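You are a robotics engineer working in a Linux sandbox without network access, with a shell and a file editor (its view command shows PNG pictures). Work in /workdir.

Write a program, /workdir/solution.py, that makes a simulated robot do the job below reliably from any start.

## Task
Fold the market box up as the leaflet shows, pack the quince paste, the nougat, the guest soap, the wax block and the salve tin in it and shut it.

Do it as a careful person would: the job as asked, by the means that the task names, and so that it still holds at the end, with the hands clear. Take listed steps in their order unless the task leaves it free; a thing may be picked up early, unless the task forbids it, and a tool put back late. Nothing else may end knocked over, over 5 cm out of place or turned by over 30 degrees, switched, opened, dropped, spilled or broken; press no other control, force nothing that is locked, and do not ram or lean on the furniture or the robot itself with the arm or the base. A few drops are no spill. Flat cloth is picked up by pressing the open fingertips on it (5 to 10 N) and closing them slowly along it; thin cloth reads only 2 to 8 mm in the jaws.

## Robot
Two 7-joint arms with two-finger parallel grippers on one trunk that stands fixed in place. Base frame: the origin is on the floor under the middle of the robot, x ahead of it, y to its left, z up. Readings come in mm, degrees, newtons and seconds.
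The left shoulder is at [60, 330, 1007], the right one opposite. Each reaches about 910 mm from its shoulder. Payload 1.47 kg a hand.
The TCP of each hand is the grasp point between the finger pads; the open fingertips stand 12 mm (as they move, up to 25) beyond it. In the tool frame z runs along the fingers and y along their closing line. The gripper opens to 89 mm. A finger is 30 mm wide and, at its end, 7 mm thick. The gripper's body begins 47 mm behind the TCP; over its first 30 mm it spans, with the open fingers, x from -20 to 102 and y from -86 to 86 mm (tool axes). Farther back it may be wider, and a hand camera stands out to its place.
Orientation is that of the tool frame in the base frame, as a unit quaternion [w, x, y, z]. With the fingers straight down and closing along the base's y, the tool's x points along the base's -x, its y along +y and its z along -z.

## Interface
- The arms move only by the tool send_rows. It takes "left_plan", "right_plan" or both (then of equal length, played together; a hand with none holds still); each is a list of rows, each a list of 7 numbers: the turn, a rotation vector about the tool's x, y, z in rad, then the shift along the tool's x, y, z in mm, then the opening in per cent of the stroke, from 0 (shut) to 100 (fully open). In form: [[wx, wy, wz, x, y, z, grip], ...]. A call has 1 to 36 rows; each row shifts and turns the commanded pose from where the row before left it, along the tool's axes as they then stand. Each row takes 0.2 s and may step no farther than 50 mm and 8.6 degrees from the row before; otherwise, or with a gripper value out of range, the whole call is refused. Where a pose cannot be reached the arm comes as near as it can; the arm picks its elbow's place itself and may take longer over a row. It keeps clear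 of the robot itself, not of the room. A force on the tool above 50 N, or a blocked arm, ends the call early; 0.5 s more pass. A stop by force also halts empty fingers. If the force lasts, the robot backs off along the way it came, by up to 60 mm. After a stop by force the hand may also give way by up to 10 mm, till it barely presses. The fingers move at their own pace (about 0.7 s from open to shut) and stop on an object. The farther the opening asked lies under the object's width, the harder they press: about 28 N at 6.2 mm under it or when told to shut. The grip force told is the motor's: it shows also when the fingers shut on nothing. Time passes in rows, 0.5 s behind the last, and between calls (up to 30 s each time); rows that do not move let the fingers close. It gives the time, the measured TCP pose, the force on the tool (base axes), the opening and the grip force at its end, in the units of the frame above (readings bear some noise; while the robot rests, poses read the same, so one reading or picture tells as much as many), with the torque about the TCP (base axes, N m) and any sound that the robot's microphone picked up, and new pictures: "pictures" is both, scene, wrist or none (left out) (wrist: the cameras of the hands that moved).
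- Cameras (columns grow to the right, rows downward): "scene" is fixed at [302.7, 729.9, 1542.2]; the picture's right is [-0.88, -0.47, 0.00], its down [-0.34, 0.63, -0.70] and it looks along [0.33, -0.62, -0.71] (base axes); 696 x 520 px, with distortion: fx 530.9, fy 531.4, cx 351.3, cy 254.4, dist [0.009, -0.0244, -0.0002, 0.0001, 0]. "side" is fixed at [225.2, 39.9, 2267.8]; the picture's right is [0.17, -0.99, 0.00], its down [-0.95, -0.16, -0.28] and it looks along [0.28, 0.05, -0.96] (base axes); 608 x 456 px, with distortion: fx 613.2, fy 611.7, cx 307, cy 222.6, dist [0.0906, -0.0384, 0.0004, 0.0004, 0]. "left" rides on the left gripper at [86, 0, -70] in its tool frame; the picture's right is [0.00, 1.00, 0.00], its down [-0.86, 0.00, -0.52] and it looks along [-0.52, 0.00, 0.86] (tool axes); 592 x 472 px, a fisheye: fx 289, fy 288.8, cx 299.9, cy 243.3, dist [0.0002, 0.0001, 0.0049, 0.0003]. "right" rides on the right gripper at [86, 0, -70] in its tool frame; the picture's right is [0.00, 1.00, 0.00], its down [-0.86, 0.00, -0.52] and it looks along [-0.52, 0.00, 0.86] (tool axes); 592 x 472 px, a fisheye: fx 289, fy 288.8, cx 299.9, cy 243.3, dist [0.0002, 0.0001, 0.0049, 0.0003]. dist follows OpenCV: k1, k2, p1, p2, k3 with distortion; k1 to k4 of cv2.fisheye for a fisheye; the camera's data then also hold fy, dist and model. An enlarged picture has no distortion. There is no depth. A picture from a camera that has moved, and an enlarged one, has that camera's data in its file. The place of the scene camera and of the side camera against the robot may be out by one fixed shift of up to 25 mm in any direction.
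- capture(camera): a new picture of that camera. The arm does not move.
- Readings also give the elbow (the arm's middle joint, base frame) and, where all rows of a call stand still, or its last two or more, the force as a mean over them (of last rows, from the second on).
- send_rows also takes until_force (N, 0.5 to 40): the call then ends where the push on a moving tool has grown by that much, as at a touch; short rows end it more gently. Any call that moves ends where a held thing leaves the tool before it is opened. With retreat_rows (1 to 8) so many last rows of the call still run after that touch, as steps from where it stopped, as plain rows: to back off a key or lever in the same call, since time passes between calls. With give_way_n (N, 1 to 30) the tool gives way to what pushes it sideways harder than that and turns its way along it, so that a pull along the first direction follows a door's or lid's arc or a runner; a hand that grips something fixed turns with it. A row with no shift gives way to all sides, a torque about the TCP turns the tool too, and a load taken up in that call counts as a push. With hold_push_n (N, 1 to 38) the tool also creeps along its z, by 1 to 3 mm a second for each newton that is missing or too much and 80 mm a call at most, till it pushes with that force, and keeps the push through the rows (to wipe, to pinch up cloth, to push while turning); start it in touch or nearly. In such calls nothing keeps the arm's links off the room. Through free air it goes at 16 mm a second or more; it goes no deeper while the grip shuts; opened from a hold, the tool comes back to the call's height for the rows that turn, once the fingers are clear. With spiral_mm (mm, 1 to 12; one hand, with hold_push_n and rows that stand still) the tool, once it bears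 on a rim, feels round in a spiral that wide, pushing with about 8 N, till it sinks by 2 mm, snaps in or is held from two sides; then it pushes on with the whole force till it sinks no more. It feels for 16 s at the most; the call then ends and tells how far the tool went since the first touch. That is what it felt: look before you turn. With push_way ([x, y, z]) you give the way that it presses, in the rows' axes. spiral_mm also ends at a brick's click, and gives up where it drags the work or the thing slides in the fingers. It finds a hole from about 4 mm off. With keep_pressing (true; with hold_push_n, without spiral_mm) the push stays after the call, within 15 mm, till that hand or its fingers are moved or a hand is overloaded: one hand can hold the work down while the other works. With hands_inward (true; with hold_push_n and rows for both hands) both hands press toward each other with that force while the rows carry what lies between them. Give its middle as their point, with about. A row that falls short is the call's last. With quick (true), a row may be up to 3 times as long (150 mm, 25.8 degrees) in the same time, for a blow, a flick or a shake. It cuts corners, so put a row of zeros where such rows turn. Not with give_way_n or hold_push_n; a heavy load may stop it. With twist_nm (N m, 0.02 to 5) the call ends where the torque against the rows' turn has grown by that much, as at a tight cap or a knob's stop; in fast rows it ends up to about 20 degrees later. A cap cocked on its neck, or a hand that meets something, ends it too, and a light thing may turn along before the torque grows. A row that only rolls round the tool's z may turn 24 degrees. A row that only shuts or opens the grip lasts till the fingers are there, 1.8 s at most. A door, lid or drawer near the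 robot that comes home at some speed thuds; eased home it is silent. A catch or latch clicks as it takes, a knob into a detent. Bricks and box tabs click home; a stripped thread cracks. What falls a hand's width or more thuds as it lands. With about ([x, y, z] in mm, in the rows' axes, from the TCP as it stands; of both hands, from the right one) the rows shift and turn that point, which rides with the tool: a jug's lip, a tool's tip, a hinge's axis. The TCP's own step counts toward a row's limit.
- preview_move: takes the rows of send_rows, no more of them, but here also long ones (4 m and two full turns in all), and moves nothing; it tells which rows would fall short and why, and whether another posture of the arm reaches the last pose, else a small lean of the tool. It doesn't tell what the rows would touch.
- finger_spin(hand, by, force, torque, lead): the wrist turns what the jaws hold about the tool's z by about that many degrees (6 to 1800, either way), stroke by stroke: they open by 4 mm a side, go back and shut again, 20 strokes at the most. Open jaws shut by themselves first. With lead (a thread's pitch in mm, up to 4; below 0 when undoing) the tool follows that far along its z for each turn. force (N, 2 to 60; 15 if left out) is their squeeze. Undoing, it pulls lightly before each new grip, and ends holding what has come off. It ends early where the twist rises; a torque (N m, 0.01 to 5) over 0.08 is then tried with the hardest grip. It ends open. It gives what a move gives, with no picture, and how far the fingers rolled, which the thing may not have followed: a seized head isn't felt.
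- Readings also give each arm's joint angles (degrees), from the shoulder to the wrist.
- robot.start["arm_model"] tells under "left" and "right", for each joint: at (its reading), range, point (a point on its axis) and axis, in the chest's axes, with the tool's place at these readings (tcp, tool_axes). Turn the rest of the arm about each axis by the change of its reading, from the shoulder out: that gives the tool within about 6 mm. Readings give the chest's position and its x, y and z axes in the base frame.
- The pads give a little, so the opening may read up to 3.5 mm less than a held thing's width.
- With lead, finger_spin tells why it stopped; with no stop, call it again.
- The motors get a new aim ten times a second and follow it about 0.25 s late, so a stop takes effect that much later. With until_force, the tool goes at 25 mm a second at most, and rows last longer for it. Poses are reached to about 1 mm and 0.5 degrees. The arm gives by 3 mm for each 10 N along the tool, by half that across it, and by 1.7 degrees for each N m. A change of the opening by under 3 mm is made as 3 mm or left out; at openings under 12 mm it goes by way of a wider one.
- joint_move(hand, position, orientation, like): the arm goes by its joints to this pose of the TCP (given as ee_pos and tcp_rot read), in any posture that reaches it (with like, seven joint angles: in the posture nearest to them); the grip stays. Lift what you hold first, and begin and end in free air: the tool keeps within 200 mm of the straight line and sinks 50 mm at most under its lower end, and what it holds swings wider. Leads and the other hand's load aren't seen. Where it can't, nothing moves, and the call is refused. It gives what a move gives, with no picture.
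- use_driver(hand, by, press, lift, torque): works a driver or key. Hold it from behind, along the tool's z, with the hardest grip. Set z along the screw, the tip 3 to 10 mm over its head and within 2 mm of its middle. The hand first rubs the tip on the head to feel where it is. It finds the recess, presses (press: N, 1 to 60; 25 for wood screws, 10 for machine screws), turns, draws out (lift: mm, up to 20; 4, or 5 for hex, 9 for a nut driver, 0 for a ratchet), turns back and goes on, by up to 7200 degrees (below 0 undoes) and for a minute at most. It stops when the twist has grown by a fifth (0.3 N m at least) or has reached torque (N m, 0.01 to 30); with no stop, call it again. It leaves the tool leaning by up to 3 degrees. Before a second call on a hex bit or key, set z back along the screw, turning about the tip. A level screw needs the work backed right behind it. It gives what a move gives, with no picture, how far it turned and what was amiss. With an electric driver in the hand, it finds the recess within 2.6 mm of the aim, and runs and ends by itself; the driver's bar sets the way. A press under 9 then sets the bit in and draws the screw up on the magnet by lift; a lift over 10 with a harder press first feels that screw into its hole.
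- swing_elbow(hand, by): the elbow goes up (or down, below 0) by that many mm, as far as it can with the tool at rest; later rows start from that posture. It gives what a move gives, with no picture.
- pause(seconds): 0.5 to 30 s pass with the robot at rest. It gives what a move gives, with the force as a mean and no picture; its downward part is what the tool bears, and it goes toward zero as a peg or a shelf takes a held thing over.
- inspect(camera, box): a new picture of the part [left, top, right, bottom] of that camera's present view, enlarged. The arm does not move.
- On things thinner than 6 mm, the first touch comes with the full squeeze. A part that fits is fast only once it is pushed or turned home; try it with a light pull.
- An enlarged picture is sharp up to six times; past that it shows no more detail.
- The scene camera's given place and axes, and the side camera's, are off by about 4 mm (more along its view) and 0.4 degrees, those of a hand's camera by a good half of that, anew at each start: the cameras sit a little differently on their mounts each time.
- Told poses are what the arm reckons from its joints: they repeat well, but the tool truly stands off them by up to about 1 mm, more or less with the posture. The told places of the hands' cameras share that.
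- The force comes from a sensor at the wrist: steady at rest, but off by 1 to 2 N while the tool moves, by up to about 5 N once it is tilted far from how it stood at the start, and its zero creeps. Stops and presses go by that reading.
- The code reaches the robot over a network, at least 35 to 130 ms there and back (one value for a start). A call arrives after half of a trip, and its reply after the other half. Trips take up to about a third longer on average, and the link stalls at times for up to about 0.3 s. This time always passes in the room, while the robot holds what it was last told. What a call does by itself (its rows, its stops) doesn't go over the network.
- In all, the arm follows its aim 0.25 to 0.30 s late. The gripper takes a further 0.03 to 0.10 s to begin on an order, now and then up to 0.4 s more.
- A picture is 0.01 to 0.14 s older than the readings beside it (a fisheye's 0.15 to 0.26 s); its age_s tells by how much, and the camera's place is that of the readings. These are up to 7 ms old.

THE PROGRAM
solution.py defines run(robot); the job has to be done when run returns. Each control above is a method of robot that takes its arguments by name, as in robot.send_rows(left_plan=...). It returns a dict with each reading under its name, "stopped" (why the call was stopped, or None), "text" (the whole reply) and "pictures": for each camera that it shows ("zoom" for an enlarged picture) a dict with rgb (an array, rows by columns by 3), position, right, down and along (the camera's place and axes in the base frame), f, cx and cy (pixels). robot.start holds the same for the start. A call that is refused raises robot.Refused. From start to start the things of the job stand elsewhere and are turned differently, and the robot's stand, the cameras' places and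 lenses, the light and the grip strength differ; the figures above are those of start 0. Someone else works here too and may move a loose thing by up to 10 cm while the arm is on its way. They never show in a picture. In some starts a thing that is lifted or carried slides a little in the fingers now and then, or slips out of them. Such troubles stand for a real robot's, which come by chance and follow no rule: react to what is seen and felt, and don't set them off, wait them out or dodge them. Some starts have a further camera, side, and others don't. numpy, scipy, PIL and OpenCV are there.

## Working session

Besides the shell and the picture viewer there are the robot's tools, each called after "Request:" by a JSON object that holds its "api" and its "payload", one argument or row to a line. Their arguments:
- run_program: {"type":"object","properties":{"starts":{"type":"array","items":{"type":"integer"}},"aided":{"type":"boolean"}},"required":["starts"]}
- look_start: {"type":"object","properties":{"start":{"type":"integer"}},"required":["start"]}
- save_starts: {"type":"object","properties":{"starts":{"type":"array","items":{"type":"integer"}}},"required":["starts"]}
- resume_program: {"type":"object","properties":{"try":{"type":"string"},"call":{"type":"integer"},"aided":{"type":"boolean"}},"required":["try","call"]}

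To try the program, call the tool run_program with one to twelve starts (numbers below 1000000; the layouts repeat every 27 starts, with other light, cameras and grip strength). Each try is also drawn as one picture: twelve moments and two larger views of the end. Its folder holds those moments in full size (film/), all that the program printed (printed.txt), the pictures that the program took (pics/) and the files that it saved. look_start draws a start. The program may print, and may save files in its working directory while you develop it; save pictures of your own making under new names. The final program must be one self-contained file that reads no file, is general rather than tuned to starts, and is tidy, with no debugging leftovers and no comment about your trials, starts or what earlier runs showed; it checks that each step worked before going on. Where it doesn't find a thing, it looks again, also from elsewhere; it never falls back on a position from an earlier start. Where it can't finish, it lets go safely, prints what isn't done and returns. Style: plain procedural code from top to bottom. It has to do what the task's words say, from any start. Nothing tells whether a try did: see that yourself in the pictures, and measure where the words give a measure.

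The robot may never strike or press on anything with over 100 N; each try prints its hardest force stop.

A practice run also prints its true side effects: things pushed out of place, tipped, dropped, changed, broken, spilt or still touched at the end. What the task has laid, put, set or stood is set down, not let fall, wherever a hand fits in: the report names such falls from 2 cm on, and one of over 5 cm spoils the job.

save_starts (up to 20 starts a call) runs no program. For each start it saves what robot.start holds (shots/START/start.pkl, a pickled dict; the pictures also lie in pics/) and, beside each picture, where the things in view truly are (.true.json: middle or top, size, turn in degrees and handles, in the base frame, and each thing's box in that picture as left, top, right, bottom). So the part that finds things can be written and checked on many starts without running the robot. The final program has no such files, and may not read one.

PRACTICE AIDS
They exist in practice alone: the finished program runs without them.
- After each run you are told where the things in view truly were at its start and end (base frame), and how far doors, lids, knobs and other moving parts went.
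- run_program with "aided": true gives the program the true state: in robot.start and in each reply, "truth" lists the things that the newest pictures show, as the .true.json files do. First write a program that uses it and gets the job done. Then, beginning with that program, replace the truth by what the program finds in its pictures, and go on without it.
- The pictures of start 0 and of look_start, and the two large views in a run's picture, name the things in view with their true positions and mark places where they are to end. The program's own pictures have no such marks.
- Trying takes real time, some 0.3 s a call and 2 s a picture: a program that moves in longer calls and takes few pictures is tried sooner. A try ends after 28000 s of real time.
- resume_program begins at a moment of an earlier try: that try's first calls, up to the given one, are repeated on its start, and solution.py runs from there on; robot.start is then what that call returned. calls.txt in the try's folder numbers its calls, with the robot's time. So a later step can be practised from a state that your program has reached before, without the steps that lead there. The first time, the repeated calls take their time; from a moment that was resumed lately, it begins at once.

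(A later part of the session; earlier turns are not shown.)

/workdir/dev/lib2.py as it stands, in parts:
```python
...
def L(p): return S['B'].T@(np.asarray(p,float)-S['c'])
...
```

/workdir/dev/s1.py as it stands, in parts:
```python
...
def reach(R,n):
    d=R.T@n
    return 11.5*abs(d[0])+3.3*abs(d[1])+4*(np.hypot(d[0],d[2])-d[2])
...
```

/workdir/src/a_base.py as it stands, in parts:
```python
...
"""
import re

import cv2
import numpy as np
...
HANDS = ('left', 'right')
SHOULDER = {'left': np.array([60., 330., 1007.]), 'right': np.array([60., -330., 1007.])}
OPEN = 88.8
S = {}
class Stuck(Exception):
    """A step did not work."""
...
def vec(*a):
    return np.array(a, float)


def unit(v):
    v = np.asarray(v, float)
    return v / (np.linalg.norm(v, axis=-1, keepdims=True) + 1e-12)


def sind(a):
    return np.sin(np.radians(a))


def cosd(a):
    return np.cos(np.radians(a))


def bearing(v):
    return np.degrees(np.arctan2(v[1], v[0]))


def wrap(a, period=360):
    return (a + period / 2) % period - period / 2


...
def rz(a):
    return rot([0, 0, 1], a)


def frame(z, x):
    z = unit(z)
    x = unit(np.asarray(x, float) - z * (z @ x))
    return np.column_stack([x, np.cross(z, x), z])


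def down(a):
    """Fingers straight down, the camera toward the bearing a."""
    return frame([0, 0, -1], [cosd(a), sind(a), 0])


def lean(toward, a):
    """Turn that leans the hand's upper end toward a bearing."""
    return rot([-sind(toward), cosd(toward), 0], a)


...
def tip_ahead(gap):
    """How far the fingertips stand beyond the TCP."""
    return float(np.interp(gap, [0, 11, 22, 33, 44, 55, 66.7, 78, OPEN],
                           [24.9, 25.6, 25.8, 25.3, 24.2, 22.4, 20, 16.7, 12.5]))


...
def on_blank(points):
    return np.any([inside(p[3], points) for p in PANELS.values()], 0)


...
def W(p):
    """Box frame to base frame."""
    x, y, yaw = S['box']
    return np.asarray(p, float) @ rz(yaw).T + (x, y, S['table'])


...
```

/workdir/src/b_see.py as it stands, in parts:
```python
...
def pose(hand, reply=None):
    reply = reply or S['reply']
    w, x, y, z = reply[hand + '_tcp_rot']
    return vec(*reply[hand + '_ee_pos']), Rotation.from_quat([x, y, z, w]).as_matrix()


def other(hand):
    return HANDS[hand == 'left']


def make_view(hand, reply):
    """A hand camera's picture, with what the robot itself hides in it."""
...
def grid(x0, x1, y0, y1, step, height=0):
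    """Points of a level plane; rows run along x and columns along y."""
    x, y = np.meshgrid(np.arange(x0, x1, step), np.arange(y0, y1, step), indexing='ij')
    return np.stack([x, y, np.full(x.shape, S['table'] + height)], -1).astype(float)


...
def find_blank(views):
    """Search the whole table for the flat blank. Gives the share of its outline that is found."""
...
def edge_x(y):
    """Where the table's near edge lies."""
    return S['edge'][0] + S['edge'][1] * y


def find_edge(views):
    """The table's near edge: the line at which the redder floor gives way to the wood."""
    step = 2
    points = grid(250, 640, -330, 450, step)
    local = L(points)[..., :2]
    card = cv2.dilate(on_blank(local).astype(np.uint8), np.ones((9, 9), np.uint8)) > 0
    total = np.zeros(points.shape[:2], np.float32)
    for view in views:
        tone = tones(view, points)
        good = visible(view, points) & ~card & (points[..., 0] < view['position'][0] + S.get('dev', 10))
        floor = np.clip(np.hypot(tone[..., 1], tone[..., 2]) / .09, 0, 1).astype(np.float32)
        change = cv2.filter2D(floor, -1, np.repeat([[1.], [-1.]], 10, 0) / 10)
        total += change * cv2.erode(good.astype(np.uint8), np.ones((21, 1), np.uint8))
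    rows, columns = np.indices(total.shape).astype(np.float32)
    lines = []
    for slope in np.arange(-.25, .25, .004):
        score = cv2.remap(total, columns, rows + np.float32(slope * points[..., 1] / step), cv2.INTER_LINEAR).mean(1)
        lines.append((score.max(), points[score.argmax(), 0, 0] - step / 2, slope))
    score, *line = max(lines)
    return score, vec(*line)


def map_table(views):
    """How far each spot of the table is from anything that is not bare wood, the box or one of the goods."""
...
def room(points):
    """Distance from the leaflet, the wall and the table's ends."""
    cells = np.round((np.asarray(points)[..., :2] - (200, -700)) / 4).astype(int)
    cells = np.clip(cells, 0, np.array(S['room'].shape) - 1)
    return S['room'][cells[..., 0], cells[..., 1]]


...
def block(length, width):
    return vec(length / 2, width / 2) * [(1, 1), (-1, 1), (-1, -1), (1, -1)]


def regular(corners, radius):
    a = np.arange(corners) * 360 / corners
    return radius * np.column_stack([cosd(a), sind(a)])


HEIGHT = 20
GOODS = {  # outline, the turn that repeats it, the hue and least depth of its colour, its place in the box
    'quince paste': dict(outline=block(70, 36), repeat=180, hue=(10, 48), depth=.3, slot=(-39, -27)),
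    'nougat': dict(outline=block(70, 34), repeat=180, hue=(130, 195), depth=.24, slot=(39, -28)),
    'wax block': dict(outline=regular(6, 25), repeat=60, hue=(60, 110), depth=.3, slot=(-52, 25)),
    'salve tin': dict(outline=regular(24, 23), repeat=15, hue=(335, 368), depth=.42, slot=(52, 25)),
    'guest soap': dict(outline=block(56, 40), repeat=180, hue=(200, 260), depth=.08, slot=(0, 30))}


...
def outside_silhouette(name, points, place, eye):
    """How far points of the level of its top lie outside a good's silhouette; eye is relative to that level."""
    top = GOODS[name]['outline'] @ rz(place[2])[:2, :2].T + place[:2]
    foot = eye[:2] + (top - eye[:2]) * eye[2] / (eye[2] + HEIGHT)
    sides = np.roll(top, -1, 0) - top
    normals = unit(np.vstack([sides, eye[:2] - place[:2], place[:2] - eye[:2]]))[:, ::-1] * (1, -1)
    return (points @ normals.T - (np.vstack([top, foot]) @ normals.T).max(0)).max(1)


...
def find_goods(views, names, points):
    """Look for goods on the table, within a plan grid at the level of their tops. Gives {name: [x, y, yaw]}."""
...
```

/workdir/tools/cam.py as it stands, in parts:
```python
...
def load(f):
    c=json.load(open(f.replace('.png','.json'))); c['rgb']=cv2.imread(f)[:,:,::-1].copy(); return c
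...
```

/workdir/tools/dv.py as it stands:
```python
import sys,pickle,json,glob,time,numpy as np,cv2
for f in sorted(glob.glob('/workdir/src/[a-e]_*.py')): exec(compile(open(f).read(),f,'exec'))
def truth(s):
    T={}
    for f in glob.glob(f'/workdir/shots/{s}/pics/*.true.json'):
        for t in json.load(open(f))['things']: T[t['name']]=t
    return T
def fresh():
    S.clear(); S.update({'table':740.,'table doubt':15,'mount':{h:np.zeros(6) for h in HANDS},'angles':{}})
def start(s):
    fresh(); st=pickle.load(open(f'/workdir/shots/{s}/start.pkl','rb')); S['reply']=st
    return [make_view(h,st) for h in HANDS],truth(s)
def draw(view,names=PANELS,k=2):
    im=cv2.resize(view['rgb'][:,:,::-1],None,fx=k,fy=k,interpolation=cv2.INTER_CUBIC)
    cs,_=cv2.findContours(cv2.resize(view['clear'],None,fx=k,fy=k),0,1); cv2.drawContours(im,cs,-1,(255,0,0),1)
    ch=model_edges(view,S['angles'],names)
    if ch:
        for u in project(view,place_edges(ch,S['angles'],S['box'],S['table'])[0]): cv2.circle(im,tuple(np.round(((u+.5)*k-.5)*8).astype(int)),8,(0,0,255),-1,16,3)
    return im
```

View /workdir/view/a.png

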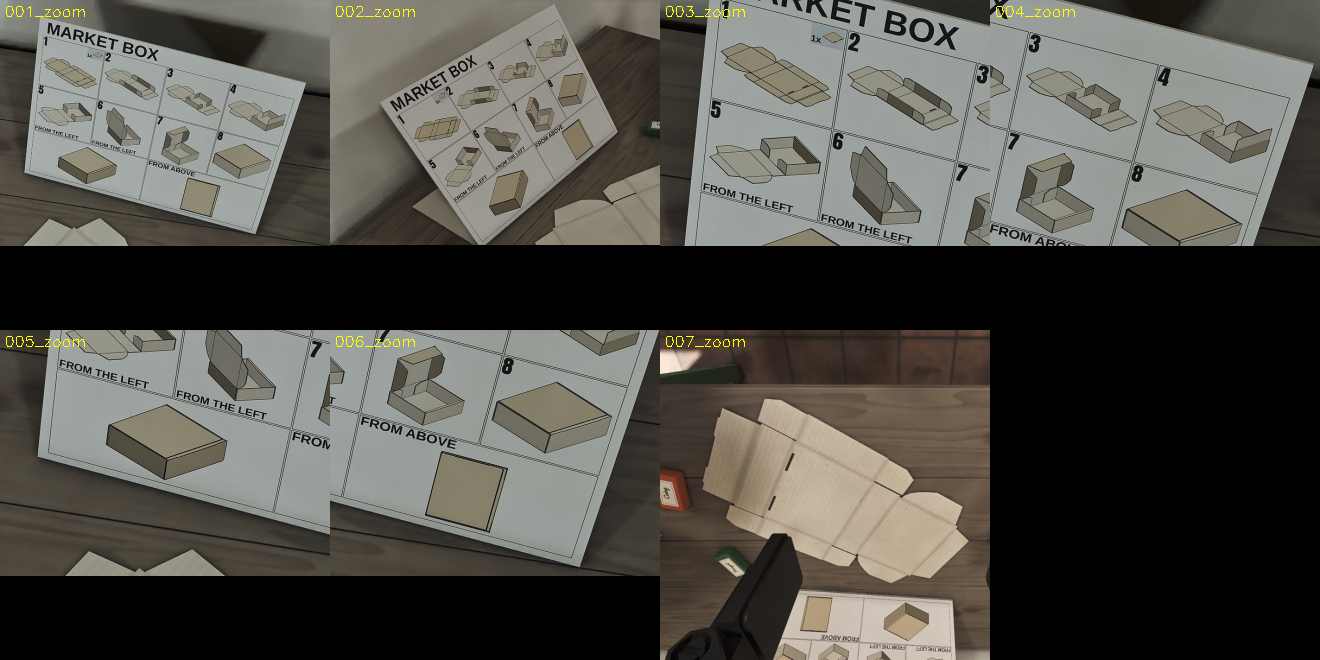

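```bash
cd /workdir; cat > src/c_move.py <<'E'


# ---------------------------------------------------------------- moving

def call(name, **arguments):
    reply = getattr(S['robot'], name)(**arguments)
    S['reply'] = {**S['reply'], **reply}
    return reply


def gap_of(hand):
    return S['reply'][hand + '_finger_gap']


def tip_at(p, R, gap=0):
    """Aim that puts the middle between the fingertips at a point of the base frame."""
    return np.asarray(p, float) - R[:, 2] * tip_ahead(gap), R, gap


def tip(p, R, gap=0):
    """The same in the box frame."""
    return tip_at(W(p), rz(S['box'][2]) @ R, gap)


def finger(p, side, R, gap):
    """Aim that puts the tip of the finger on the given side at p."""
    return tip(np.asarray(p, float) - R[:, 1] * np.sign(R[:, 1] @ side) * (gap / 2 + 3.3), R, gap)


def touch(p, normal, R):
    """Aim at which the shut fingers' rounded end touches a face at p."""
    d = -R.T @ normal
    corner = vec(11.5 * np.tanh(8 * d[0]), 6.5 * np.tanh(8 * d[1]), -4)
    return tip(p - R @ (corner + 4 * vec(d[0], 0, d[2]) / max(np.hypot(d[0], d[2]), .3)), R)


def tip_drop(R):
    """How far the lowest corner of the shut fingertips lies under their middle."""
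    return 11.5 * abs(R[2, 0]) + 4 * (np.hypot(R[2, 0], R[2, 2]) - abs(R[2, 2])) + 6.5 * abs(R[2, 1])


def here(hand, shift=(0, 0, 0), gap=None):
    """Aim at a shift, in the box's axes, from where the hand is."""
    p, R = pose(hand)
    return p + rz(S['box'][2]) @ shift, R, S['gap'][hand] if gap is None else gap


def raised(hand, height):
    """Aim straight above the hand, with the fingertips that high over the table."""
    p, R = pose(hand)
    return p + (0, 0, max(5, S['table'] + height - p[2] - 25 * R[2, 2])), R, S['gap'][hand]


def turn_between(a, b):
    return Rotation.from_matrix(a[1].T @ b[1]).as_rotvec()


def row(a, b):
    return [float(v) for v in (*turn_between(a, b), *(a[1].T @ (b[0] - a[0])), np.clip(b[2] / OPEN * 100, 0, 100))]


def lay_out(starts, aims, step, turn):
    """Cut the hands' lists of aims into steps of a row each, the hands keeping pace."""
    ways = {hand: [starts[hand]] for hand in aims}
    for i in range(max(map(len, aims.values()))):
        legs = {hand: (ways[hand][-1], aims[hand][min(i, len(aims[hand]) - 1)]) for hand in aims}
        size = max(max(np.linalg.norm(b[0] - a[0]) / step, np.degrees(np.linalg.norm(turn_between(a, b))) / turn)
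                   for a, b in legs.values())
        count = max(1, int(np.ceil(size - 1e-6)))
        for hand, (a, b) in legs.items():
            w = turn_between(a, b)
            ways[hand] += [(a[0] + (b[0] - a[0]) * s, a[1] @ cv2.Rodrigues(w * s)[0], b[2])
                           for s in np.arange(1, count + 1) / count]
    return ways


def go(left=None, right=None, step=45, turn=8.4, rest=0, onward=False, holding=False, short_ok=False, **options):
    """Move through aims. With onward the rows go on from the last aim, not from the pose that a load has bent."""
    aims = {h: a if isinstance(a, list) else [a] for h, a in zip(HANDS, (left, right)) if a is not None}
    aims = {h: a + a[-1:] * (max(map(len, aims.values())) - len(a) + rest) for h, a in aims.items()}
    while True:
        starts = {h: S['aim'][h] if onward and h in S['aim'] else (*pose(h), S['gap'][h]) for h in aims}
        ways = lay_out(starts, aims, step, turn)
        total = len(next(iter(ways.values()))) - 1
        done = min(total, 36)
        reply = call('send_rows', **options,
                     **{h + '_plan': [row(a, b) for a, b in zip(way[:done], way[1:])] for h, way in ways.items()})
        stop, short = reply['stopped'] or '', 'out of reach' in reply['text']
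        if stop:
            done = min(done, int(re.search(r'stopped in row (\d+)|$', reply['text']).group(1) or done))
        for hand, way in ways.items():
            S['gap'][hand], S['aim'][hand] = way[done][2], way[done]
            if stop or short:
                del S['aim'][hand]
        if 'left the tool' in stop and not holding:
            done = min(done, total - 1)
        elif stop and 'as was asked' not in stop and 'left the tool' not in stop:
            raise Stuck(stop)
        elif short and not short_ok:
            raise Stuck(re.search(r'.*out of reach.*', reply['text']).group())
        elif stop or short or done == total:
            return reply
        aims, onward = {h: way[done + 1:] for h, way in ways.items()}, True


def outward(hand, p):
    return bearing(np.asarray(p)[:2] - SHOULDER[hand][:2])


def tilt_and_yaw(hand, aim, twist=0):
    """Split an aim's rotation into a lean and a bearing, taken on the side that the wrist's range allows."""
    p, R = aim[:2]
    axis = np.cross((0, 0, -1), R[:, 2])
    tilt = unit(axis) * np.arctan2(np.linalg.norm(axis), -R[2, 2])
    middle = outward(hand, p - 247 * R[:, 2]) + twist
    return tilt, middle + wrap(bearing(cv2.Rodrigues(-tilt)[0] @ R[:, 0]) - middle)


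def fly(left=None, right=None, speed=2, **options):
    """Move through free air, turning the way round that keeps the last joint off its ends."""
    ways = {}
    for hand, aims in zip(HANDS, (left, right)):
        if aims is None:
            continue
        a = (*pose(hand), S['gap'][hand])
        tilt_a, yaw_a = tilt_and_yaw(hand, a, S['reply'][hand + '_joint angles'][6] * (1 if hand == 'left' else -1))
        ways[hand] = []
        for b in aims if isinstance(aims, list) else [aims]:
            tilt_b, yaw_b = tilt_and_yaw(hand, b)
            angle = np.hypot(yaw_b - yaw_a, np.degrees(np.linalg.norm(tilt_b - tilt_a)))
            count = max(1, int(np.ceil(max(np.linalg.norm(b[0] - a[0]) / 45, angle / 7.5) / speed)))
            for s in np.arange(1, count + 1) / count:
                R = cv2.Rodrigues(tilt_a + (tilt_b - tilt_a) * s)[0] @ down(yaw_a + (yaw_b - yaw_a) * s)
                ways[hand].append((a[0] + (b[0] - a[0]) * s, R, b[2]))
            a, tilt_a, yaw_a = b, tilt_b, yaw_b
    if speed > 1:
        options['quick'] = True
    return go(**ways, step=49 * speed, turn=8.5 * speed, **options)


def press_down(hand, force, rest=3):
    """Press on what lies under the hand, and keep pressing till the hand is moved."""
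    way = [float(v) for v in pose(hand)[1].T @ (0, 0, -1)]
    go(**{hand: here(hand)}, rest=rest, hold_push_n=force, keep_pressing=True, push_way=way)
    del S['aim'][hand]


def parked(hand):
    """The way to where a hand waits, beside the work."""
    return [raised(hand, 150), tip_at((430, SHOULDER[hand][1] * 1.1, S['table'] + 240), down(0))]


def look(*hands):
    """Views from the hands' cameras, once these have come to rest."""
    time.sleep(.3)
    views = []
    for hand in hands:
        call('capture', camera=hand)
        views.append(make_view(hand, S['reply']))
    return views
E
python3 - <<'E'
import re
p='/workdir/src/a_base.py'; s=open(p).read()
s=s.replace("import re\n","import re\nimport time\n"); open(p,'w').write(s)
p='/workdir/src/b_see.py'; s=open(p).read()
s=s.replace("S.get('dev', 10)","10")
s=s.replace("""GOODS = {  # outline, the turn that repeats it, the hue and least depth of its colour, its place in the box
    'quince paste': dict(outline=block(70, 36), repeat=180, hue=(10, 48), depth=.3, slot=(-39, -27)),
    'nougat': dict(outline=block(70, 34), repeat=180, hue=(130, 195), depth=.24, slot=(39, -28)),
    'wax block': dict(outline=regular(6, 25), repeat=60, hue=(60, 110), depth=.3, slot=(-52, 25)),
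    'salve tin': dict(outline=regular(24, 23), repeat=15, hue=(335, 368), depth=.42, slot=(52, 25)),
    'guest soap': dict(outline=block(56, 40), repeat=180, hue=(200, 260), depth=.08, slot=(0, 30))}
""","""# A good's outline and the turn that repeats it; the hue and least depth of its colour and how far down that goes;
# the ways to grip it as (bearing of the closing line, width), the first of them for packing; its place in the box.
GOODS = {
    'quince paste': dict(outline=block(70, 36), repeat=180, hue=(10, 48), depth=.3, skirt=20,
                         grips=((90, 36), (0, 70)), slot=(39, -27)),
    'nougat': dict(outline=block(70, 34), repeat=180, hue=(130, 195), depth=.24, skirt=20,
                   grips=((90, 34), (0, 70)), slot=(-39, -27)),
    'wax block': dict(outline=regular(6, 24.5), repeat=60, hue=(60, 110), depth=.3, skirt=20,
                      grips=((30, 41.5),), slot=(-52, 25)),
    'salve tin': dict(outline=regular(24, 23), repeat=15, hue=(335, 368), depth=.42, skirt=7,
                      grips=((0, 46),), slot=(52, 25)),
    'guest soap': dict(outline=block(56, 40), repeat=180, hue=(200, 260), depth=.08, skirt=20,
                       grips=((0, 56), (90, 40)), slot=(0, 30))}
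""")
s=s.replace("eye[2] / (eye[2] + HEIGHT)","eye[2] / (eye[2] + GOODS[name]['skirt'])")
open(p,'w').write(s)
E
cat tools/t2.py; python3 -c "
import pickle;d=pickle.load(open('/workdir/view/surveys.pkl','rb'));print(type(d),[ (k,len(v['goods']),v['edge'].round(2).tolist()) for k,v in (d.items() if isinstance(d,dict) else enumerate(d))])"; python3 -c "
import json,glob
for f in glob.glob('/workdir/shots/3/pics/*scene.true.json'):
    for t in json.load(open(f))['things']:
        if 'box' not in t['name']: print(t)"
```

```text
exec(open('/workdir/tools/dv.py').read())
ims=[]; out={}
for s in map(int,sys.argv[1:]):
    V,T=start(s); S['dev']=200; sh=find_blank(V); b=T['market box']
    sc,S['edge']=find_edge(V); t=time.time()
    S['goods']=find_goods(V,GOODS,grid(330,960,-520,640,2,HEIGHT)); t=time.time()-t
    map_table(V)
    print(s,'edge %.2f %.0f %.3f'%(sc,*S['edge']),'%.1fs'%t,' '.join(n[:2]+(' -' if n not in S['goods'] else '(%.0f,%.0f,%.0f)'%(*(S['goods'][n][:2]-T[n]['centre'][:2]),wrap(S['goods'][n][2]-T[n]['yaw'],GOODS[n]['repeat']))) for n in GOODS if n in T))
    P=grid(200,1100,-700,800,4); tone,seen=plan_view(V,P)
    im=np.clip(np.exp(np.stack([tone[...,0]-tone[...,2]-.19,tone[...,0],tone[...,0]+tone[...,1]+.14],-1))*95*seen[...,None],0,255).astype(np.uint8)
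    cs,_=cv2.findContours((S['room']>0).astype(np.uint8),1,1); cv2.drawContours(im,cs,-1,(255,255,0),1)
    cv2.line(im,(0,int((edge_x(-700)-200)/4)),(375,int((edge_x(800)-200)/4)),(0,255,0),1)
    im=im[::-1,::-1].copy(); cv2.putText(im,str(s),(3,15),0,.5,(0,255,255)); ims.append(im)
    out[s]=dict(S); out[s].pop('reply')
pickle.dump(out,open('view/surveys.pkl','wb'))
while len(ims)%5: ims.append(ims[0]*0)
cv2.imwrite('view/a.png',np.vstack([np.hstack(ims[i:i+5]) for i in range(0,len(ims),5)]))
<class 'dict'> [(0, 4, [407.0, 0.01]), (1, 5, [405.0, 0.0]), (2, 5, [409.0, 0.01]), (3, 4, [451.0, 0.0]), (4, 5, [359.0, 0.0]), (5, 5, [365.0, 0.01]), (6, 4, [451.0, -0.01]), (7, 3, [493.0, -0.23]), (8, 4, [461.0, -0.0]), (9, 4, [497.0, 0.0]), (10, 5, [459.0, 0.01]), (11, 5, [357.0, 0.01]), (12, 4, [499.0, 0.01]), (13, 5, [457.0, 0.01]), (14, 1, [443.0, 0.0]), (15, 5, [451.0, 0.0]), (16, 5, [457.0, 0.01]), (17, 2, [503.0, 0.01]), (18, 5, [411.0, 0.0]), (19, 3, [453.0, 0.01]), (20, 1, [491.0, 0.03]), (21, 5, [415.0, -0.0]), (22, 5, [407.0, 0.01]), (23, 4, [449.0, -0.01]), (24, 5, [411.0, 0.01]), (25, 5, [363.0, -0.01]), (26, 5, [407.0, 0.0])]
{'name': 'quince paste', 'centre': [695.0, -334.0, 750.0], 'size': [70.0, 36.0, 20.0], 'yaw': -152.0, 'tilt': 0, 'foot_top_z': [740.0, 760.0], 'box': [393, 417, 449, 461]}
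{'name': 'nougat', 'centre': [876.0, -128.0, 750.0], 'size': [70.0, 34.0, 20.0], 'yaw': 141.0, 'tilt': 0, 'foot_top_z': [740.0, 760.0], 'box': [504, 319, 551, 359]}
{'name': 'guest soap', 'centre': [528.0, -212.0, 750.0], 'size': [56.0, 40.0, 20.0], 'yaw': 110.0, 'tilt': 0, 'foot_top_z': [740.0, 760.0], 'box': [305, 341, 335, 379]}
{'name': 'wax block', 'centre': [602.0, 415.0, 750.0], 'size': [50.0, 43.0, 20.0], 'yaw': 79.0, 'tilt': 0, 'foot_top_z': [740.0, 760.0], 'box': [377, 166, 395, 181]}
{'name': 'salve tin', 'centre': [563.0, 552.0, 750.0], 'size': [46.0, 46.0, 20.0], 'yaw': -7.0, 'tilt': 0, 'foot_top_z': [740.0, 760.0], 'box': [368, 142, 384, 155]}
```

```bash
cd /workdir; sed -n 1,16p runs/031_start0/printed.txt | cut -c1-200; grep -h "box \[" runs/02[4-7]_start0/printed.txt | head -8 | cut -c1-150; cat runs/036_start0/printed.txt | grep -v "^  *{" | cut -c1-170 | head -50
```

```text
resumed at 55 0.0
    (again from row 3)
#57 91s  L [-66.6,25.9,66.1] F[-0.1,0.1,-0.2] g44.9 
#58 95s  L [-86.4,0.5,64.5] F[-0.0,0.2,0.3] g29.7 R [190.1,189.8,70.2] F[0.2,-0.2,-0.1] g0.0 
#59 96s  L [-86.4,-0.5,24.3] F[0.2,-0.1,0.1] g29.7 
#60 98s pinch L [-85.5,0.1,23.9] F[0.4,0.5,0.0] g2.3 
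#61 98s lift L [-86.6,-0.1,64.0] F[0.1,0.3,-0.4] g2.3 
    box [425.0, 39.0, 780.0] -91.0 tilt 1 ls=90 lbe=88 lfe=90 bw=-2 fw=90 wt=84 iw=95 rfe=90
#63 101s  R [130.9,195.2,11.7] F[0.1,0.0,-0.3] g0.0 
#64 102s down L [-86.2,0.2,23.5] F[-0.8,-0.2,2.5] g2.3 
    box [426.0, 38.0, 743.0] -91.0 tilt 1 ls=90 lbe=88 lfe=90 bw=7 fw=90 l=4 wt=84 iw=95 rlw=2
#66 104s back R [114.6,72.9,114.6] F[6.3,0.6,0.5] g0.0 err[3.7,1.8,1.1] 
    box [426.0, 40.0, 747.0] -91.0 tilt 4 ls=92 lbe=90 lfe=90 bw=87 fw=90 wt=84 iw=95 rlw=7
#68 107s  R [119.3,189.1,17.4] F[0.1,-0.1,-0.4] g0.0 err[-6.3,-3.1,-1.5] 
    box [425.0, 39.0, 744.0] -91.0 tilt 2 ls=92 lbe=88 lfe=90 bw=30 fw=90 wt=84 iw=95 rlw=1
#70 108s  L [-86.3,-0.1,23.5] F[0.2,0.3,0.2] g40.0 R [150.9,240.7,24.7] F[0.1,-0.1,-0.1] g0.0 
    box [425.0, 42.0, 741.0] -89.0 tilt 0 ls=89 lbe=88 lfe=90 fw=-1
    box [427.0, 40.0, 741.0] -89.0 tilt 0 ls=89 lbe=88 lfe=90 fw=-1 rs=71
    box [428.0, 40.0, 741.0] -89.0 tilt 0 ls=89 lbe=88 lfe=90 fw=-2 rfe=90 rs=71 rbe=92
    box [428.0, 40.0, 741.0] -89.0 tilt 0 ls=89 lbe=88 lfe=90 fw=24 rfe=90 rs=71
    box [416.0, 45.0, 762.0] -98.0 tilt 14 ls=92 lbe=88 lfe=90 bw=2 fw=91 wt=14 iw=11 rfe=94 rs=71
    box [422.0, 45.0, 766.0] -94.0 tilt 17 ls=92 lbe=88 lfe=90 bw=4 fw=90 wt=41 iw=11 rfe=104 rs=71
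    box [431.0, 45.0, 760.0] -89.0 tilt 13 ls=92 lbe=88 lfe=90 bw=-1 fw=89 wt=62 iw=11 rfe=113 rs=76
    box [437.0, 49.0, 741.0] -87.0 tilt 1 ls=91 lbe=88 lfe=90 bw=-1 fw=83 wt=64 iw=7 rfe=101 rs=75
resumed at 183 0.4
#184 285s  L [-173.7,111.5,184.5] F[-0.1,1.7,0.5] g0.0 err[-173.6,-189.4,46.6] R [-5.2,-135.0,87.9] F[-0.1,-0.2,-0.1] g40.0 err[-5.2,-19.7,10.3] 
    >> left hand out of reach, approached as far as the arm can: row 4 (row 4: the arm is stretched; short by 4.0 mm and 1.0 degrees)
HALT
    box [489.0, 39.0, 741.0] -90.0 tilt 0 ls=90 lbe=87 lfe=90 llw=92 fw=90 wt=85 iw=94 rs=89 lf=44
wall 9 sim 285
```

```bash
cd /workdir; cat > src/d_goods.py <<'E'


# ---------------------------------------------------------------- surveying

def survey_views():
    """Views of the whole table, from two places for each hand."""
    views = []
    for left, right, height in ((450, -400, 390), (190, -130, 360)):
        z = S['table'] + height
        fly(left=[raised('left', 150), (vec(600, left, z), down(90), OPEN)],
            right=[raised('right', 150), (vec(600, right, z), down(-90), OPEN)], speed=2.5)
        views += look(*HANDS)
    return views


def close_views():
    """Views of the table from lower down, stop by stop along it."""
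    for x, y in ((520, 330), (700, 300), (600, 480), (600, 170)):
        fly(left=[raised('left', 150), tip_at((x, y, S['table'] + 280), down(0), OPEN)],
            right=[raised('right', 150), tip_at((x, 40 - y, S['table'] + 280), down(0), OPEN)])
        yield look(*HANDS)


def find_anywhere(views, names):
    S['goods'].update(find_goods(views, names, grid(330, 1000, -600, 700, 2, HEIGHT)))


def search_goods(names):
    """Look all over the table for goods whose places are not known."""
    for views in close_views():
        find_anywhere(views, [name for name in names if name not in S['goods']])
        if all(name in S['goods'] for name in names):
            return
    raise Stuck('not found: ' + ', '.join(name for name in names if name not in S['goods']))


def survey():
    views = survey_views()
    more = close_views()
    while True:
        blank = find_blank(views)
        contrast, S['edge'] = find_edge(views)
        if blank > .7 and contrast > .12:
            break
        views = views + next(more, [])
        if len(views) == S.get('views'):
            raise Stuck("the blank or the table's edge is not to be seen")
        S['views'] = len(views)
    S['table doubt'] = 2
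    S['goods'] = {}
    find_anywhere(views, GOODS)
    if len(S['goods']) < len(GOODS):
        search_goods(GOODS)
    map_table(views)


# ---------------------------------------------------------------- handling the goods

GRIP_HEIGHT = 7


def radius(name):
    return np.linalg.norm(GOODS[name]['outline'], axis=1).max()


def off_good(name, points):
    """How far points lie beside a good on the table."""
    return outside_silhouette(name, points[..., :2].reshape(-1, 2), S['goods'][name],
                              vec(*S['goods'][name][:2] + .01, 1e6)).reshape(points.shape[:-1])


def off_tray(points):
    """How far points lie beside the folded box and its open lid."""
    local = L(points)
    return np.max([abs(local[..., 0]) - 88, -72 - local[..., 1], local[..., 1] - 270], 0)


def in_tray(place):
    x, y, _ = L((*place[:2], 0))
    return 'back' in S['angles'] and abs(x) < 80 and abs(y) < 62


def arm_strain(hand, tips, R):
    """How far a fingertip place is out of the arm's reach, or asks for too straight a wrist."""
    d = tips - 270 * R[..., 2] - SHOULDER[hand]
    length = np.linalg.norm(d, axis=-1, keepdims=True)
    dip = np.arccos(np.clip((length ** 2 + 427 ** 2 - 297 ** 2) / (2 * 427 * length), -1, 1))
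    forearm = unit(d) * np.cos(dip) - unit((0, 0, 1) - unit(d) * unit(d)[..., 2:]) * np.sin(dip)
    bend = np.degrees(np.arccos(np.clip((forearm * R[..., 2]).sum(-1), -1, 1)))
    return np.maximum(length[..., 0] - 708, 0) + 4 * np.maximum(31 - bend, 0) + np.maximum(280 - length[..., 0], 0)


def grip_rotation(a, tilt):
    return lean(a + 180, tilt) @ down(a)


def grip_point(place, tilt):
    floor = 1.8 * in_tray(place)
    return vec(*place[:2], S['table'] + floor + max(GRIP_HEIGHT, 3.5 + tip_drop(grip_rotation(0, tilt))))


def hand_crowding(name, tips, R, opening):
    """How much the fingers would meet other goods or the tray's walls, and the hand anything tall."""
    corners = [(x, s * (opening / 2 + y), 0) for x in (-16, 0, 16) for y in (0, 10) for s in (-1, 1)]
    fingers = tips[..., None, :] + corners @ R.T
    body = tips[..., None, :] + [(x, y, -100) for x, y in ((110, 0), (-57, 0), (0, 86), (0, -86))] @ R.T
    clear = np.min([np.full(tips.shape[:-1], 99.)]
                   + [off_good(n, fingers).min(-1) for n in S['goods'] if n != name], 0)
    tall = room(body).min(-1)
    if in_tray(S['goods'][name]) and tips.ndim == 1:
        clear = min(clear, ((84, 63) - abs(L(fingers)[:, :2])).min() + 3)
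    elif 'back' in S['angles']:
        tall = np.minimum(tall, off_tray(body).min(-1) + 20)
    return 8 * np.maximum(4 - clear, 0) + .5 * np.maximum(15 - tall, 0)


def best_grip(name, packing):
    """The best way to grip a good where it lies: (cost, hand, bearing, tilt, width, opening)."""
    good, place = GOODS[name], S['goods'][name]
    hand = HANDS[int(place[1] < 0)]
    choices = []
    for closing, width in good['grips'][:1 if packing else None]:
        for a in place[2] + closing + 90 + np.arange(0, 360, good['repeat']):
            twist = abs(wrap(a - outward(hand, place)))
            for tilt in (0,) if packing else (0, 10, 18, 25, 31, 37, 43):
                p, R = grip_point(place, tilt), grip_rotation(a, tilt)
                for spare in (24, 12):
                    opening = min(width + spare, OPEN)
                    cost = (10 * arm_strain(hand, p, R) + hand_crowding(name, p, R, opening)
                            + .02 * twist + 2 * max(twist - 110, 0) + .15 * tilt + .2 * (24 + width - opening))
                    choices.append((cost, hand, a, tilt, width, opening))
    return min(choices)


def can_pack(name):
    return best_grip(name, True)[0] < 30


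def look_at(name, hand, height=0):
    """Find a good near where it is thought to be, lying that high over the table."""
    x, y, _ = S['goods'][name]
    points = grid(x - 140, x + 140, y - 140, y + 140, 1.25, HEIGHT + height)
    return find_goods(look(hand), [name], points).get(name)


def find_again(name):
    del S['goods'][name]
    search_goods([name])
    fly(*map(parked, HANDS))


def take(name, packing):
    """Grip a good on the table. Gives (hand, bearing, tilt, width), or None where it has to be tried afresh."""
    _, hand, a, tilt, width, opening = best_grip(name, packing)
    place, R = S['goods'][name], grip_rotation(a, tilt)
    p = grip_point(place, tilt)
    back = .2 * unit((SHOULDER[hand] - p) * (1, 1, 0)) + (0, 0, 1)
    low = 70 if in_tray(place) else 45
    ways = {hand: [raised(hand, 150), tip_at(p + 143 * back, R, opening), tip_at(p + low * back, R, opening)]}
    if abs(L(pose(other(hand))[0])[0]) < 200 and 'back' in S['angles']:
        ways[other(hand)] = parked(other(hand))
    fly(**ways)
    seen = look_at(name, hand, 1.8 * in_tray(place))
    if seen is None:
        find_again(name)
        return None
    S['goods'][name] = seen
    turned = wrap(seen[2] - place[2], GOODS[name]['repeat'])
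    if np.linalg.norm(seen[:2] - place[:2]) > 15 or abs(turned) > 15:
        return None
    a += turned
    p, R = grip_point(seen, tilt), grip_rotation(a, tilt)
    go(**{hand: [tip_at(p + (0, 0, z), R, opening) for z in (low - 10, 19)]}, holding=True)
    go(**{hand: tip_at(p, R, opening)}, step=7, until_force=5)
    if pose(hand)[0][2] < tip_at(p, R, opening)[0][2] + 4:
        go(**{hand: tip_at(p, R, width)[:2] + (width + 5,)})
        go(**{hand: here(hand, gap=0)}, rest=1, holding=True)
        if abs(gap_of(hand) - width) < 3.5:
            return hand, a, tilt, width
    go(**{hand: here(hand, gap=opening)}, rest=2)
    go(**{hand: raised(hand, 75)})
    return None


def still_held(hand, width):
    return abs(gap_of(hand) - width) < 3.5


def lost(name, hand):
    """After a slip: open the hand, and look for the good under it."""
    p = pose(hand)[0]
    S['goods'][name] = vec(p[0], p[1], 0)
    go(**{hand: [raised(hand, 40)[:2] + (60,), raised(hand, 130)[:2] + (OPEN,)]})
    seen = look_at(name, hand)
    if seen is None:
        find_again(name)
    else:
        S['goods'][name] = seen


def set_down(hand, aim, width):
    """Lower a held good till it bears, and give how far over the aim that was."""
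    go(**{hand: (aim[0] - (0, 0, 3), aim[1], 0)}, step=5, until_force=3, holding=True)
    return pose(hand)[0][2] - aim[0][2]


def free_spot(name, hand, tilt, width, in_the_way):
    """Where to put a good so that it is near enough to pack and out of the way: (fingertip place, bearing)."""
    start = grip_point(S['goods'][name], tilt)
    spots = grid(380, 860, -560, 640, 12, start[2] - S['table']).reshape(-1, 3)
    spots = spots[(spots[:, 0] > edge_x(spots[:, 1]) + 55) & (room(spots) > 55)]
    distance = np.linalg.norm((spots - SHOULDER[hand])[:, :2], axis=1)
    cost = (.2 * np.linalg.norm(spots - start, axis=1) + 1.5 * np.maximum(distance - 650, 0)
            + 4 * np.maximum(in_the_way(spots) + radius(name) + 15, 0)
            + 2 * np.maximum(95 - room(spots), 0) + 50 * ((spots[:, 1] < 0) != (hand == 'right')))
    for n in S['goods'].keys() - {name}:
        cost += 5 * np.maximum(radius(name) + 32 - off_good(n, spots), 0)
    if not in_tray(start):
        for s in (.25, .5, .75):
            between = start + (spots - start) * s
            cost += 5 * np.maximum(min(55, room(start)) - room(between), 0)
            if 'back' in S['angles']:
                cost += 5 * np.maximum(min(70, off_tray(start)) - off_tray(between), 0)
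    choices = []
    for i in np.argsort(cost)[:600]:
        a = outward(hand, spots[i])
        choices.append((cost[i] + 10 * arm_strain(hand, spots[i], grip_rotation(a, tilt)), i, a))
    _, i, a = min(choices)
    return spots[i], a


def shift_good(name, in_the_way):
    """Move a good to a better place on the table, or part of the way there."""
    from_tray = in_tray(S['goods'][name])
    grip = take(name, False)
    if grip is None:
        return
    hand, a, tilt, width = grip
    place = S['goods'][name]
    spot, b = free_spot(name, hand, tilt, width, in_the_way)
    way = np.linspace(grip_point(place, tilt), spot, 12)
    crossing = any(off_good(n, way).min() < radius(n) + 30 for n in S['goods'] if n != name)
    lift = vec(0, 0, 62 if from_tray else 27 if crossing else 9)
    p, R, _ = tip_at(spot, grip_rotation(b, tilt), width)
    fly(**{hand: [here(hand, lift), (p + lift, R, 0), (p + (0, 0, 6), R, 0)]}, speed=1, holding=True)
    if not still_held(hand, width):
        return lost(name, hand)
    set_down(hand, (p, R), width)
    S['goods'][name] = vec(*spot[:2], place[2] + b - a)
    go(**{hand: here(hand, gap=min(width + 14, OPEN))}, rest=1)
    go(**{hand: raised(hand, 60)})
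    seen = look_at(name, hand)
    if seen is None:
        return find_again(name)
    S['goods'][name] = seen


def pack_good(name):
    """One try at taking a good from the table into its place in the box."""
    grip = take(name, True)
    if grip is None:
        return
    hand, a, _, width = grip
    place, slot = S['goods'][name], vec(*GOODS[name]['slot'], GRIP_HEIGHT + 1.8)
    toward = outward(hand, W(slot))
    b = toward + wrap(S['box'][2] - toward, 180)

    def at(p, turn=0):
        return tip_at(W(p), down(b + turn), width)[:2] + (0,)

    side = np.sign(L((*place[:2], 0))[0])
    gate = vec(side * 145, slot[1], GRIP_HEIGHT)
    way = np.linspace(grip_point(place, 0), W(gate), 12)
    crossing = any(off_good(n, way).min() < radius(n) + 30 for n in S['goods'] if n != name and not in_tray(S['goods'][n]))
    lift = vec(0, 0, 27 if crossing else 12)
    over = vec(0, 0, 58)
    fly(**{hand: [here(hand, lift), at(gate + lift), at(gate + over + (0, 0, 2)), at(slot + over)]},
        speed=1, holding=True)
    if not still_held(hand, width):
        return lost(name, hand)
    S['goods'][name] = held = vec(*W(slot)[:2], place[2] + b - a)
    seen = look_at(name, hand, 60)
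    turn = 0
    if seen is not None and np.linalg.norm(seen[:2] - held[:2]) < 25:
        slot[0] -= (L((*seen[:2], 0)) - slot)[0]
    go(**{hand: [at(slot + over), at(slot + (0, 0, 25))]}, holding=True)
    if still_held(hand, width):
        short = set_down(hand, at(slot), width)
    if not still_held(hand, width):
        return lost(name, hand)
    go(**{hand: here(hand, gap=width + 5)}, rest=1)
    go(**{hand: raised(hand, 110)})
    seen = look_at(name, hand, 1.8)
    if seen is not None:
        S['goods'][name] = seen


def pack_goods():
    def near_box(points):
        return 75 - off_tray(points)

    for name in GOODS:
        for _ in range(10):
            if in_tray(S['goods'][name]):
                break
            if can_pack(name):
                pack_good(name)
            else:
                shift_good(name, near_box)
        else:
            raise Stuck('the %s could not be packed' % name)


# ---------------------------------------------------------------- bringing the blank to the table's edge

NOTCHES = {'back': (vec(122.5, 132.5, 0), vec(12, 5, 0), 0), 'front': (vec(91, -145.5, 0), vec(8, -8, 0), 90)}
PAIRS = [((first, s), (second, -s)) for first, second in (('back', 'front'), ('front', 'back')) for s in (-1, 1)]
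FIELD = np.stack(np.meshgrid(*[np.arange(-480, 481, 4.)] * 2, indexing='ij'), -1)


def distances(mask):
    return 4 * (cv2.distanceTransform((~mask).astype(np.uint8), cv2.DIST_L2, 5)
                - cv2.distanceTransform(mask.astype(np.uint8), cv2.DIST_L2, 5))


FROM_BLANK = distances(on_blank(FIELD) | np.any(
    [np.linalg.norm(abs(FIELD[..., :1]) * (1, 0) + FIELD * (0, 1) - p[:2], axis=-1) < 24 for p, *_ in NOTCHES.values()], 0))
FROM_WORK = distances(np.any([(abs(FIELD[..., 0]) < x) & (FIELD[..., 1] < y)
                              for x, y in ((215, 10), (182, 225), (140, 300))], 0))


def placed(poses, points):
    """Points of the blank on the table, for many poses (x, y, yaw) at once."""
    c, s = cosd(poses[..., 2:]), sind(poses[..., 2:])
    x, y = np.asarray(points, float).T[:2]
    return np.stack([poses[..., :1] + c * x - s * y, poses[..., 1:2] + s * x + c * y], -1)


def field_at(field, poses, points):
    """A distance field of the blank at points of the table, for many poses at once."""
    c, s = cosd(poses[..., 2:]), sind(poses[..., 2:])
    x, y = points[:, 0] - poses[..., :1], points[:, 1] - poses[..., 1:2]
    i, j = (np.clip(np.round((v + 480) / 4).astype(int), 0, 240) for v in (c * x + s * y, c * y - s * x))
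    return field[i, j]


def track(corners, count=8):
    """Poses along the legs between corner poses; one more axis, for the legs."""
    s = np.linspace(0, 1, count + 1)[:, None]
    return corners[..., :-1, None, :] * (1 - s) + corners[..., 1:, None, :] * s


def excess(x):
    return np.maximum(x, 0)


def pair_trouble(poses, pair):
    """What speaks against guiding the blank through each leg with the fingers in a pair of notches."""
    tips = placed(poses, [NOTCHES[kind][0] * (s, 1, 1) for kind, s in pair])
    x, y = tips[..., 0], tips[..., 1]
    reach = np.linalg.norm(tips - [SHOULDER[hand][:2] for hand in HANDS], axis=-1)
    trouble = (excess(reach - 708) + excess(265 - x) + excess(65 - room(tips))).max((-1, -2))
    trouble += excess(135 - y[..., 0] + y[..., 1]).max(-1)
    at_edge = abs(x - edge_x(y) + 5) < 22
    return trouble + (excess(np.diff(x, axis=-2) - .5) * (at_edge[..., 1:, :] | at_edge[..., :-1, :])).sum((-1, -2))


def in_the_way(corners, points):
    """How deep points lie in what the blank sweeps, or in the space that folding needs."""
    swept = field_at(FROM_BLANK, track(corners), points).min((-2, -3)) - 6
    return -np.minimum(swept, field_at(FROM_WORK, corners[..., -1, :], points))


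def work_x(y):
    """The base lies so far onto the table that the front parts overhang, but the hands have room before the trunk."""
    return edge_x(y) + np.clip(425 - edge_x(y), 14, 60)


def rate_ways(corners):
    """The cost of ways for the blank, and the pair of notches for each of their legs."""
    poses = track(corners)
    middle = placed(poses, [(0, 55)])[..., 0, :]
    trouble = excess(edge_x(middle[..., 1]) + 45 - middle[..., 0]).max((1, 2))
    trouble += excess(min(12, room(W(np.pad(RIM, ((0, 0), (0, 1))))).min()) - room(placed(poses, RIM[::6]))).max((1, 2, 3))
    goal = corners[:, -1]
    wings = placed(goal, [(-85, 195), (85, 195)]) - [SHOULDER[hand][:2] for hand in HANDS]
    trouble += excess(np.linalg.norm(wings, axis=-1) - 706).max(1)
    pairs = np.stack([pair_trouble(poses, pair) for pair in PAIRS], -1)
    options = 20 * (pairs[:, 0, :, None] + pairs[:, 1:].sum(1)[:, None]) + 70 * (1 - np.eye(4))
    options = options.reshape(len(corners), -1)
    first, rest = np.divmod(options.argmin(1), 4)
    depth = in_the_way(corners, np.array(list(S['goods'].values()))) + [radius(name) for name in S['goods']]
    goods = (80 * (depth > 0) + .3 * np.clip(depth + 15, 0, 60)).sum(1)
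    length = np.linalg.norm(np.diff(corners, axis=1) * (1, 1, 3), axis=-1).sum(1)
    cost = 20 * trouble + options.min(1) + goods + .1 * length + .2 * abs(goal[:, 1] - 40)
    return cost, np.column_stack([first, rest, rest])


def plan_way():
    """A way for the blank to the table's edge, lid away from the robot: its corner poses and pairs of notches."""
    random = np.random.default_rng(1)
    start = S['box'].copy()
    square = -90 - np.degrees(np.arctan(S['edge'][1]))
    start[2] = square + wrap(start[2] - square)

    def ways(v):
        y = np.clip(v[:, 6], -10, 90)
        goal = np.column_stack([work_x(y), y, np.full(len(y), square)])
        straight = start + (goal - start)[:, None] * vec(0, 1, 2, 3)[:, None] / 3
        return straight + np.pad(v[:, :6].reshape(-1, 2, 3), ((0, 0), (1, 1), (0, 0)))

    spread = vec(60, 60, 25, 50, 50, 20, 40)
    tries = random.normal(size=(1500, 7)) * spread + (0, 0, 0, 0, 0, 0, 40)
    for scale in np.geomspace(.6, .06, 9):
        best = tries[np.argsort(rate_ways(ways(tries))[0])[:25]]
        tries = np.vstack([best, np.repeat(best, 16, 0) + random.normal(size=(400, 7)) * spread * scale])
    cost, pairs = rate_ways(ways(tries))
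    i = cost.argmin()
    return cost[i], ways(tries)[i], pairs[i]
E
cat > tools/t4.py <<'E'
exec(open('/workdir/tools/dv.py').read())
D=pickle.load(open('view/surveys.pkl','rb')); ims=[]
for s in map(int,sys.argv[1:]):
    fresh(); S.update(D[s]); T=truth(s); S['table']=740.
    if s==7: continue
    S['goods']={n:vec(*T[n]['centre'][:2],T[n]['yaw']) for n in GOODS if n in T}
    t=time.time(); cost,c,p=plan_way(); t=time.time()-t
    d=in_the_way(c,np.array(list(S['goods'].values())))+[radius(n) for n in S['goods']]
    print(s,'%.1fs cost %.0f'%(t,cost),p,c[1:].round().astype(int).tolist(),[n[0] for n,x in zip(S['goods'],d) if x>0],'far',[n[0] for n in S['goods'] if not can_pack(n)])
    im=np.dstack([(S['room']>0).astype(np.uint8)*90]*3)
    px=lambda P:np.round((np.asarray(P)[...,1::-1]-(-700,200))/4).astype(np.int32)
    for q,col in zip(c,[(255,255,255),(0,200,200),(0,150,255),(0,255,0)]):
        for u in px(placed(q,RIM)): cv2.circle(im,tuple(u),0,col)
    for n,g in S['goods'].items(): cv2.circle(im,tuple(px(g[:2])),int(radius(n)/4),(255,0,255))
    cv2.line(im,(0,int((edge_x(-700)-200)/4)),(375,int((edge_x(800)-200)/4)),(255,0,0),1)
    im=im[::-1,::-1][:,30:-20].copy(); cv2.putText(im,str(s),(3,15),0,.5,(0,255,255)); ims.append(im)
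while len(ims)%5: ims.append(ims[0]*0)
cv2.imwrite('view/a.png',np.vstack([np.hstack(ims[i:i+5]) for i in range(0,len(ims),5)]))
E
python3 tools/t4.py $(seq 0 25)
```

```text
0 0.3s cost 111 [0 0 0] [[529, 22, -56], [458, 35, -81], [425, 40, -90]] ['q'] far []
1 0.2s cost 129 [0 0 0] [[539, 106, -30], [448, 107, -67], [425, 90, -90]] ['g'] far []
2 0.2s cost 262 [3 2 2] [[566, 126, -188], [403, 113, -106], [425, 47, -90]] [] far []
3 0.2s cost 108 [1 0 0] [[543, 38, -25], [519, 33, -48], [465, 40, -90]] [] far ['n']
4 0.2s cost 331 [0 0 0] [[470, 28, -29], [468, 58, -38], [419, 30, -90]] [] far []
5 0.2s cost 342 [1 0 0] [[490, -6, -7], [438, 38, -28], [425, 79, -90]] ['w'] far []
6 0.2s cost 110 [1 0 0] [[587, 65, -15], [545, 59, -43], [465, 40, -90]] [] far ['s']
8 0.2s cost 258 [1 0 0] [[591, 76, -8], [512, 112, -42], [475, 79, -90]] [] far ['g']
9 0.2s cost 109 [1 0 0] [[558, 56, -29], [535, 63, -88], [511, 37, -90]] [] far ['q', 's']
10 0.2s cost 123 [0 0 0] [[495, -7, -60], [483, 22, -79], [473, 40, -90]] ['q'] far []
11 0.2s cost 105 [1 0 0] [[466, -73, -27], [435, 2, -70], [418, 40, -91]] [] far []
12 0.2s cost 113 [1 0 0] [[567, 109, -29], [517, 57, -89], [514, 39, -91]] [] far ['w']
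13 0.2s cost 127 [2 2 2] [[579, 182, -148], [470, 97, -100], [472, 90, -91]] ['q'] far []
14 0.2s cost 27 [0 0 0] [[555, 41, -20], [461, 43, -88], [457, 40, -90]] [] far ['w', 'g']
15 0.2s cost 32 [0 0 0] [[569, 26, -39], [489, 36, -78], [465, 40, -90]] [] far ['n', 'g']
16 0.2s cost 32 [0 0 0] [[581, -52, -28], [470, 31, -76], [471, 39, -90]] [] far ['q']
17 0.2s cost 63 [0 0 0] [[610, 23, -12], [596, 33, -19], [517, 4, -91]] [] far ['w', 's', 'g']
18 0.2s cost 112 [1 0 0] [[541, -18, -25], [468, 24, -64], [425, 40, -90]] [] far []
19 0.3s cost 202 [1 0 0] [[558, 16, -14], [471, 23, -58], [467, 39, -90]] ['q'] far ['s']
20 0.2s cost 596 [1 0 0] [[577, 33, -22], [546, 62, -70], [506, 40, -92]] ['q', 'w'] far ['q', 's', 'g']
21 0.2s cost 131 [0 0 0] [[574, 33, -26], [478, 44, -66], [429, 46, -90]] ['w'] far []
22 0.2s cost 27 [0 0 0] [[558, -6, -42], [486, 6, -64], [425, 18, -91]] [] far []
23 0.2s cost 117 [1 0 0] [[543, 96, -25], [516, 89, -44], [463, 72, -90]] [] far ['s', 'g']
24 0.2s cost 291 [1 0 0] [[557, -96, 1], [463, -75, -39], [425, 35, -91]] ['q', 'w'] far ['g']
25 0.2s cost 128 [2 2 2] [[531, 121, -139], [474, 83, -114], [423, 47, -90]] ['q'] far []
```

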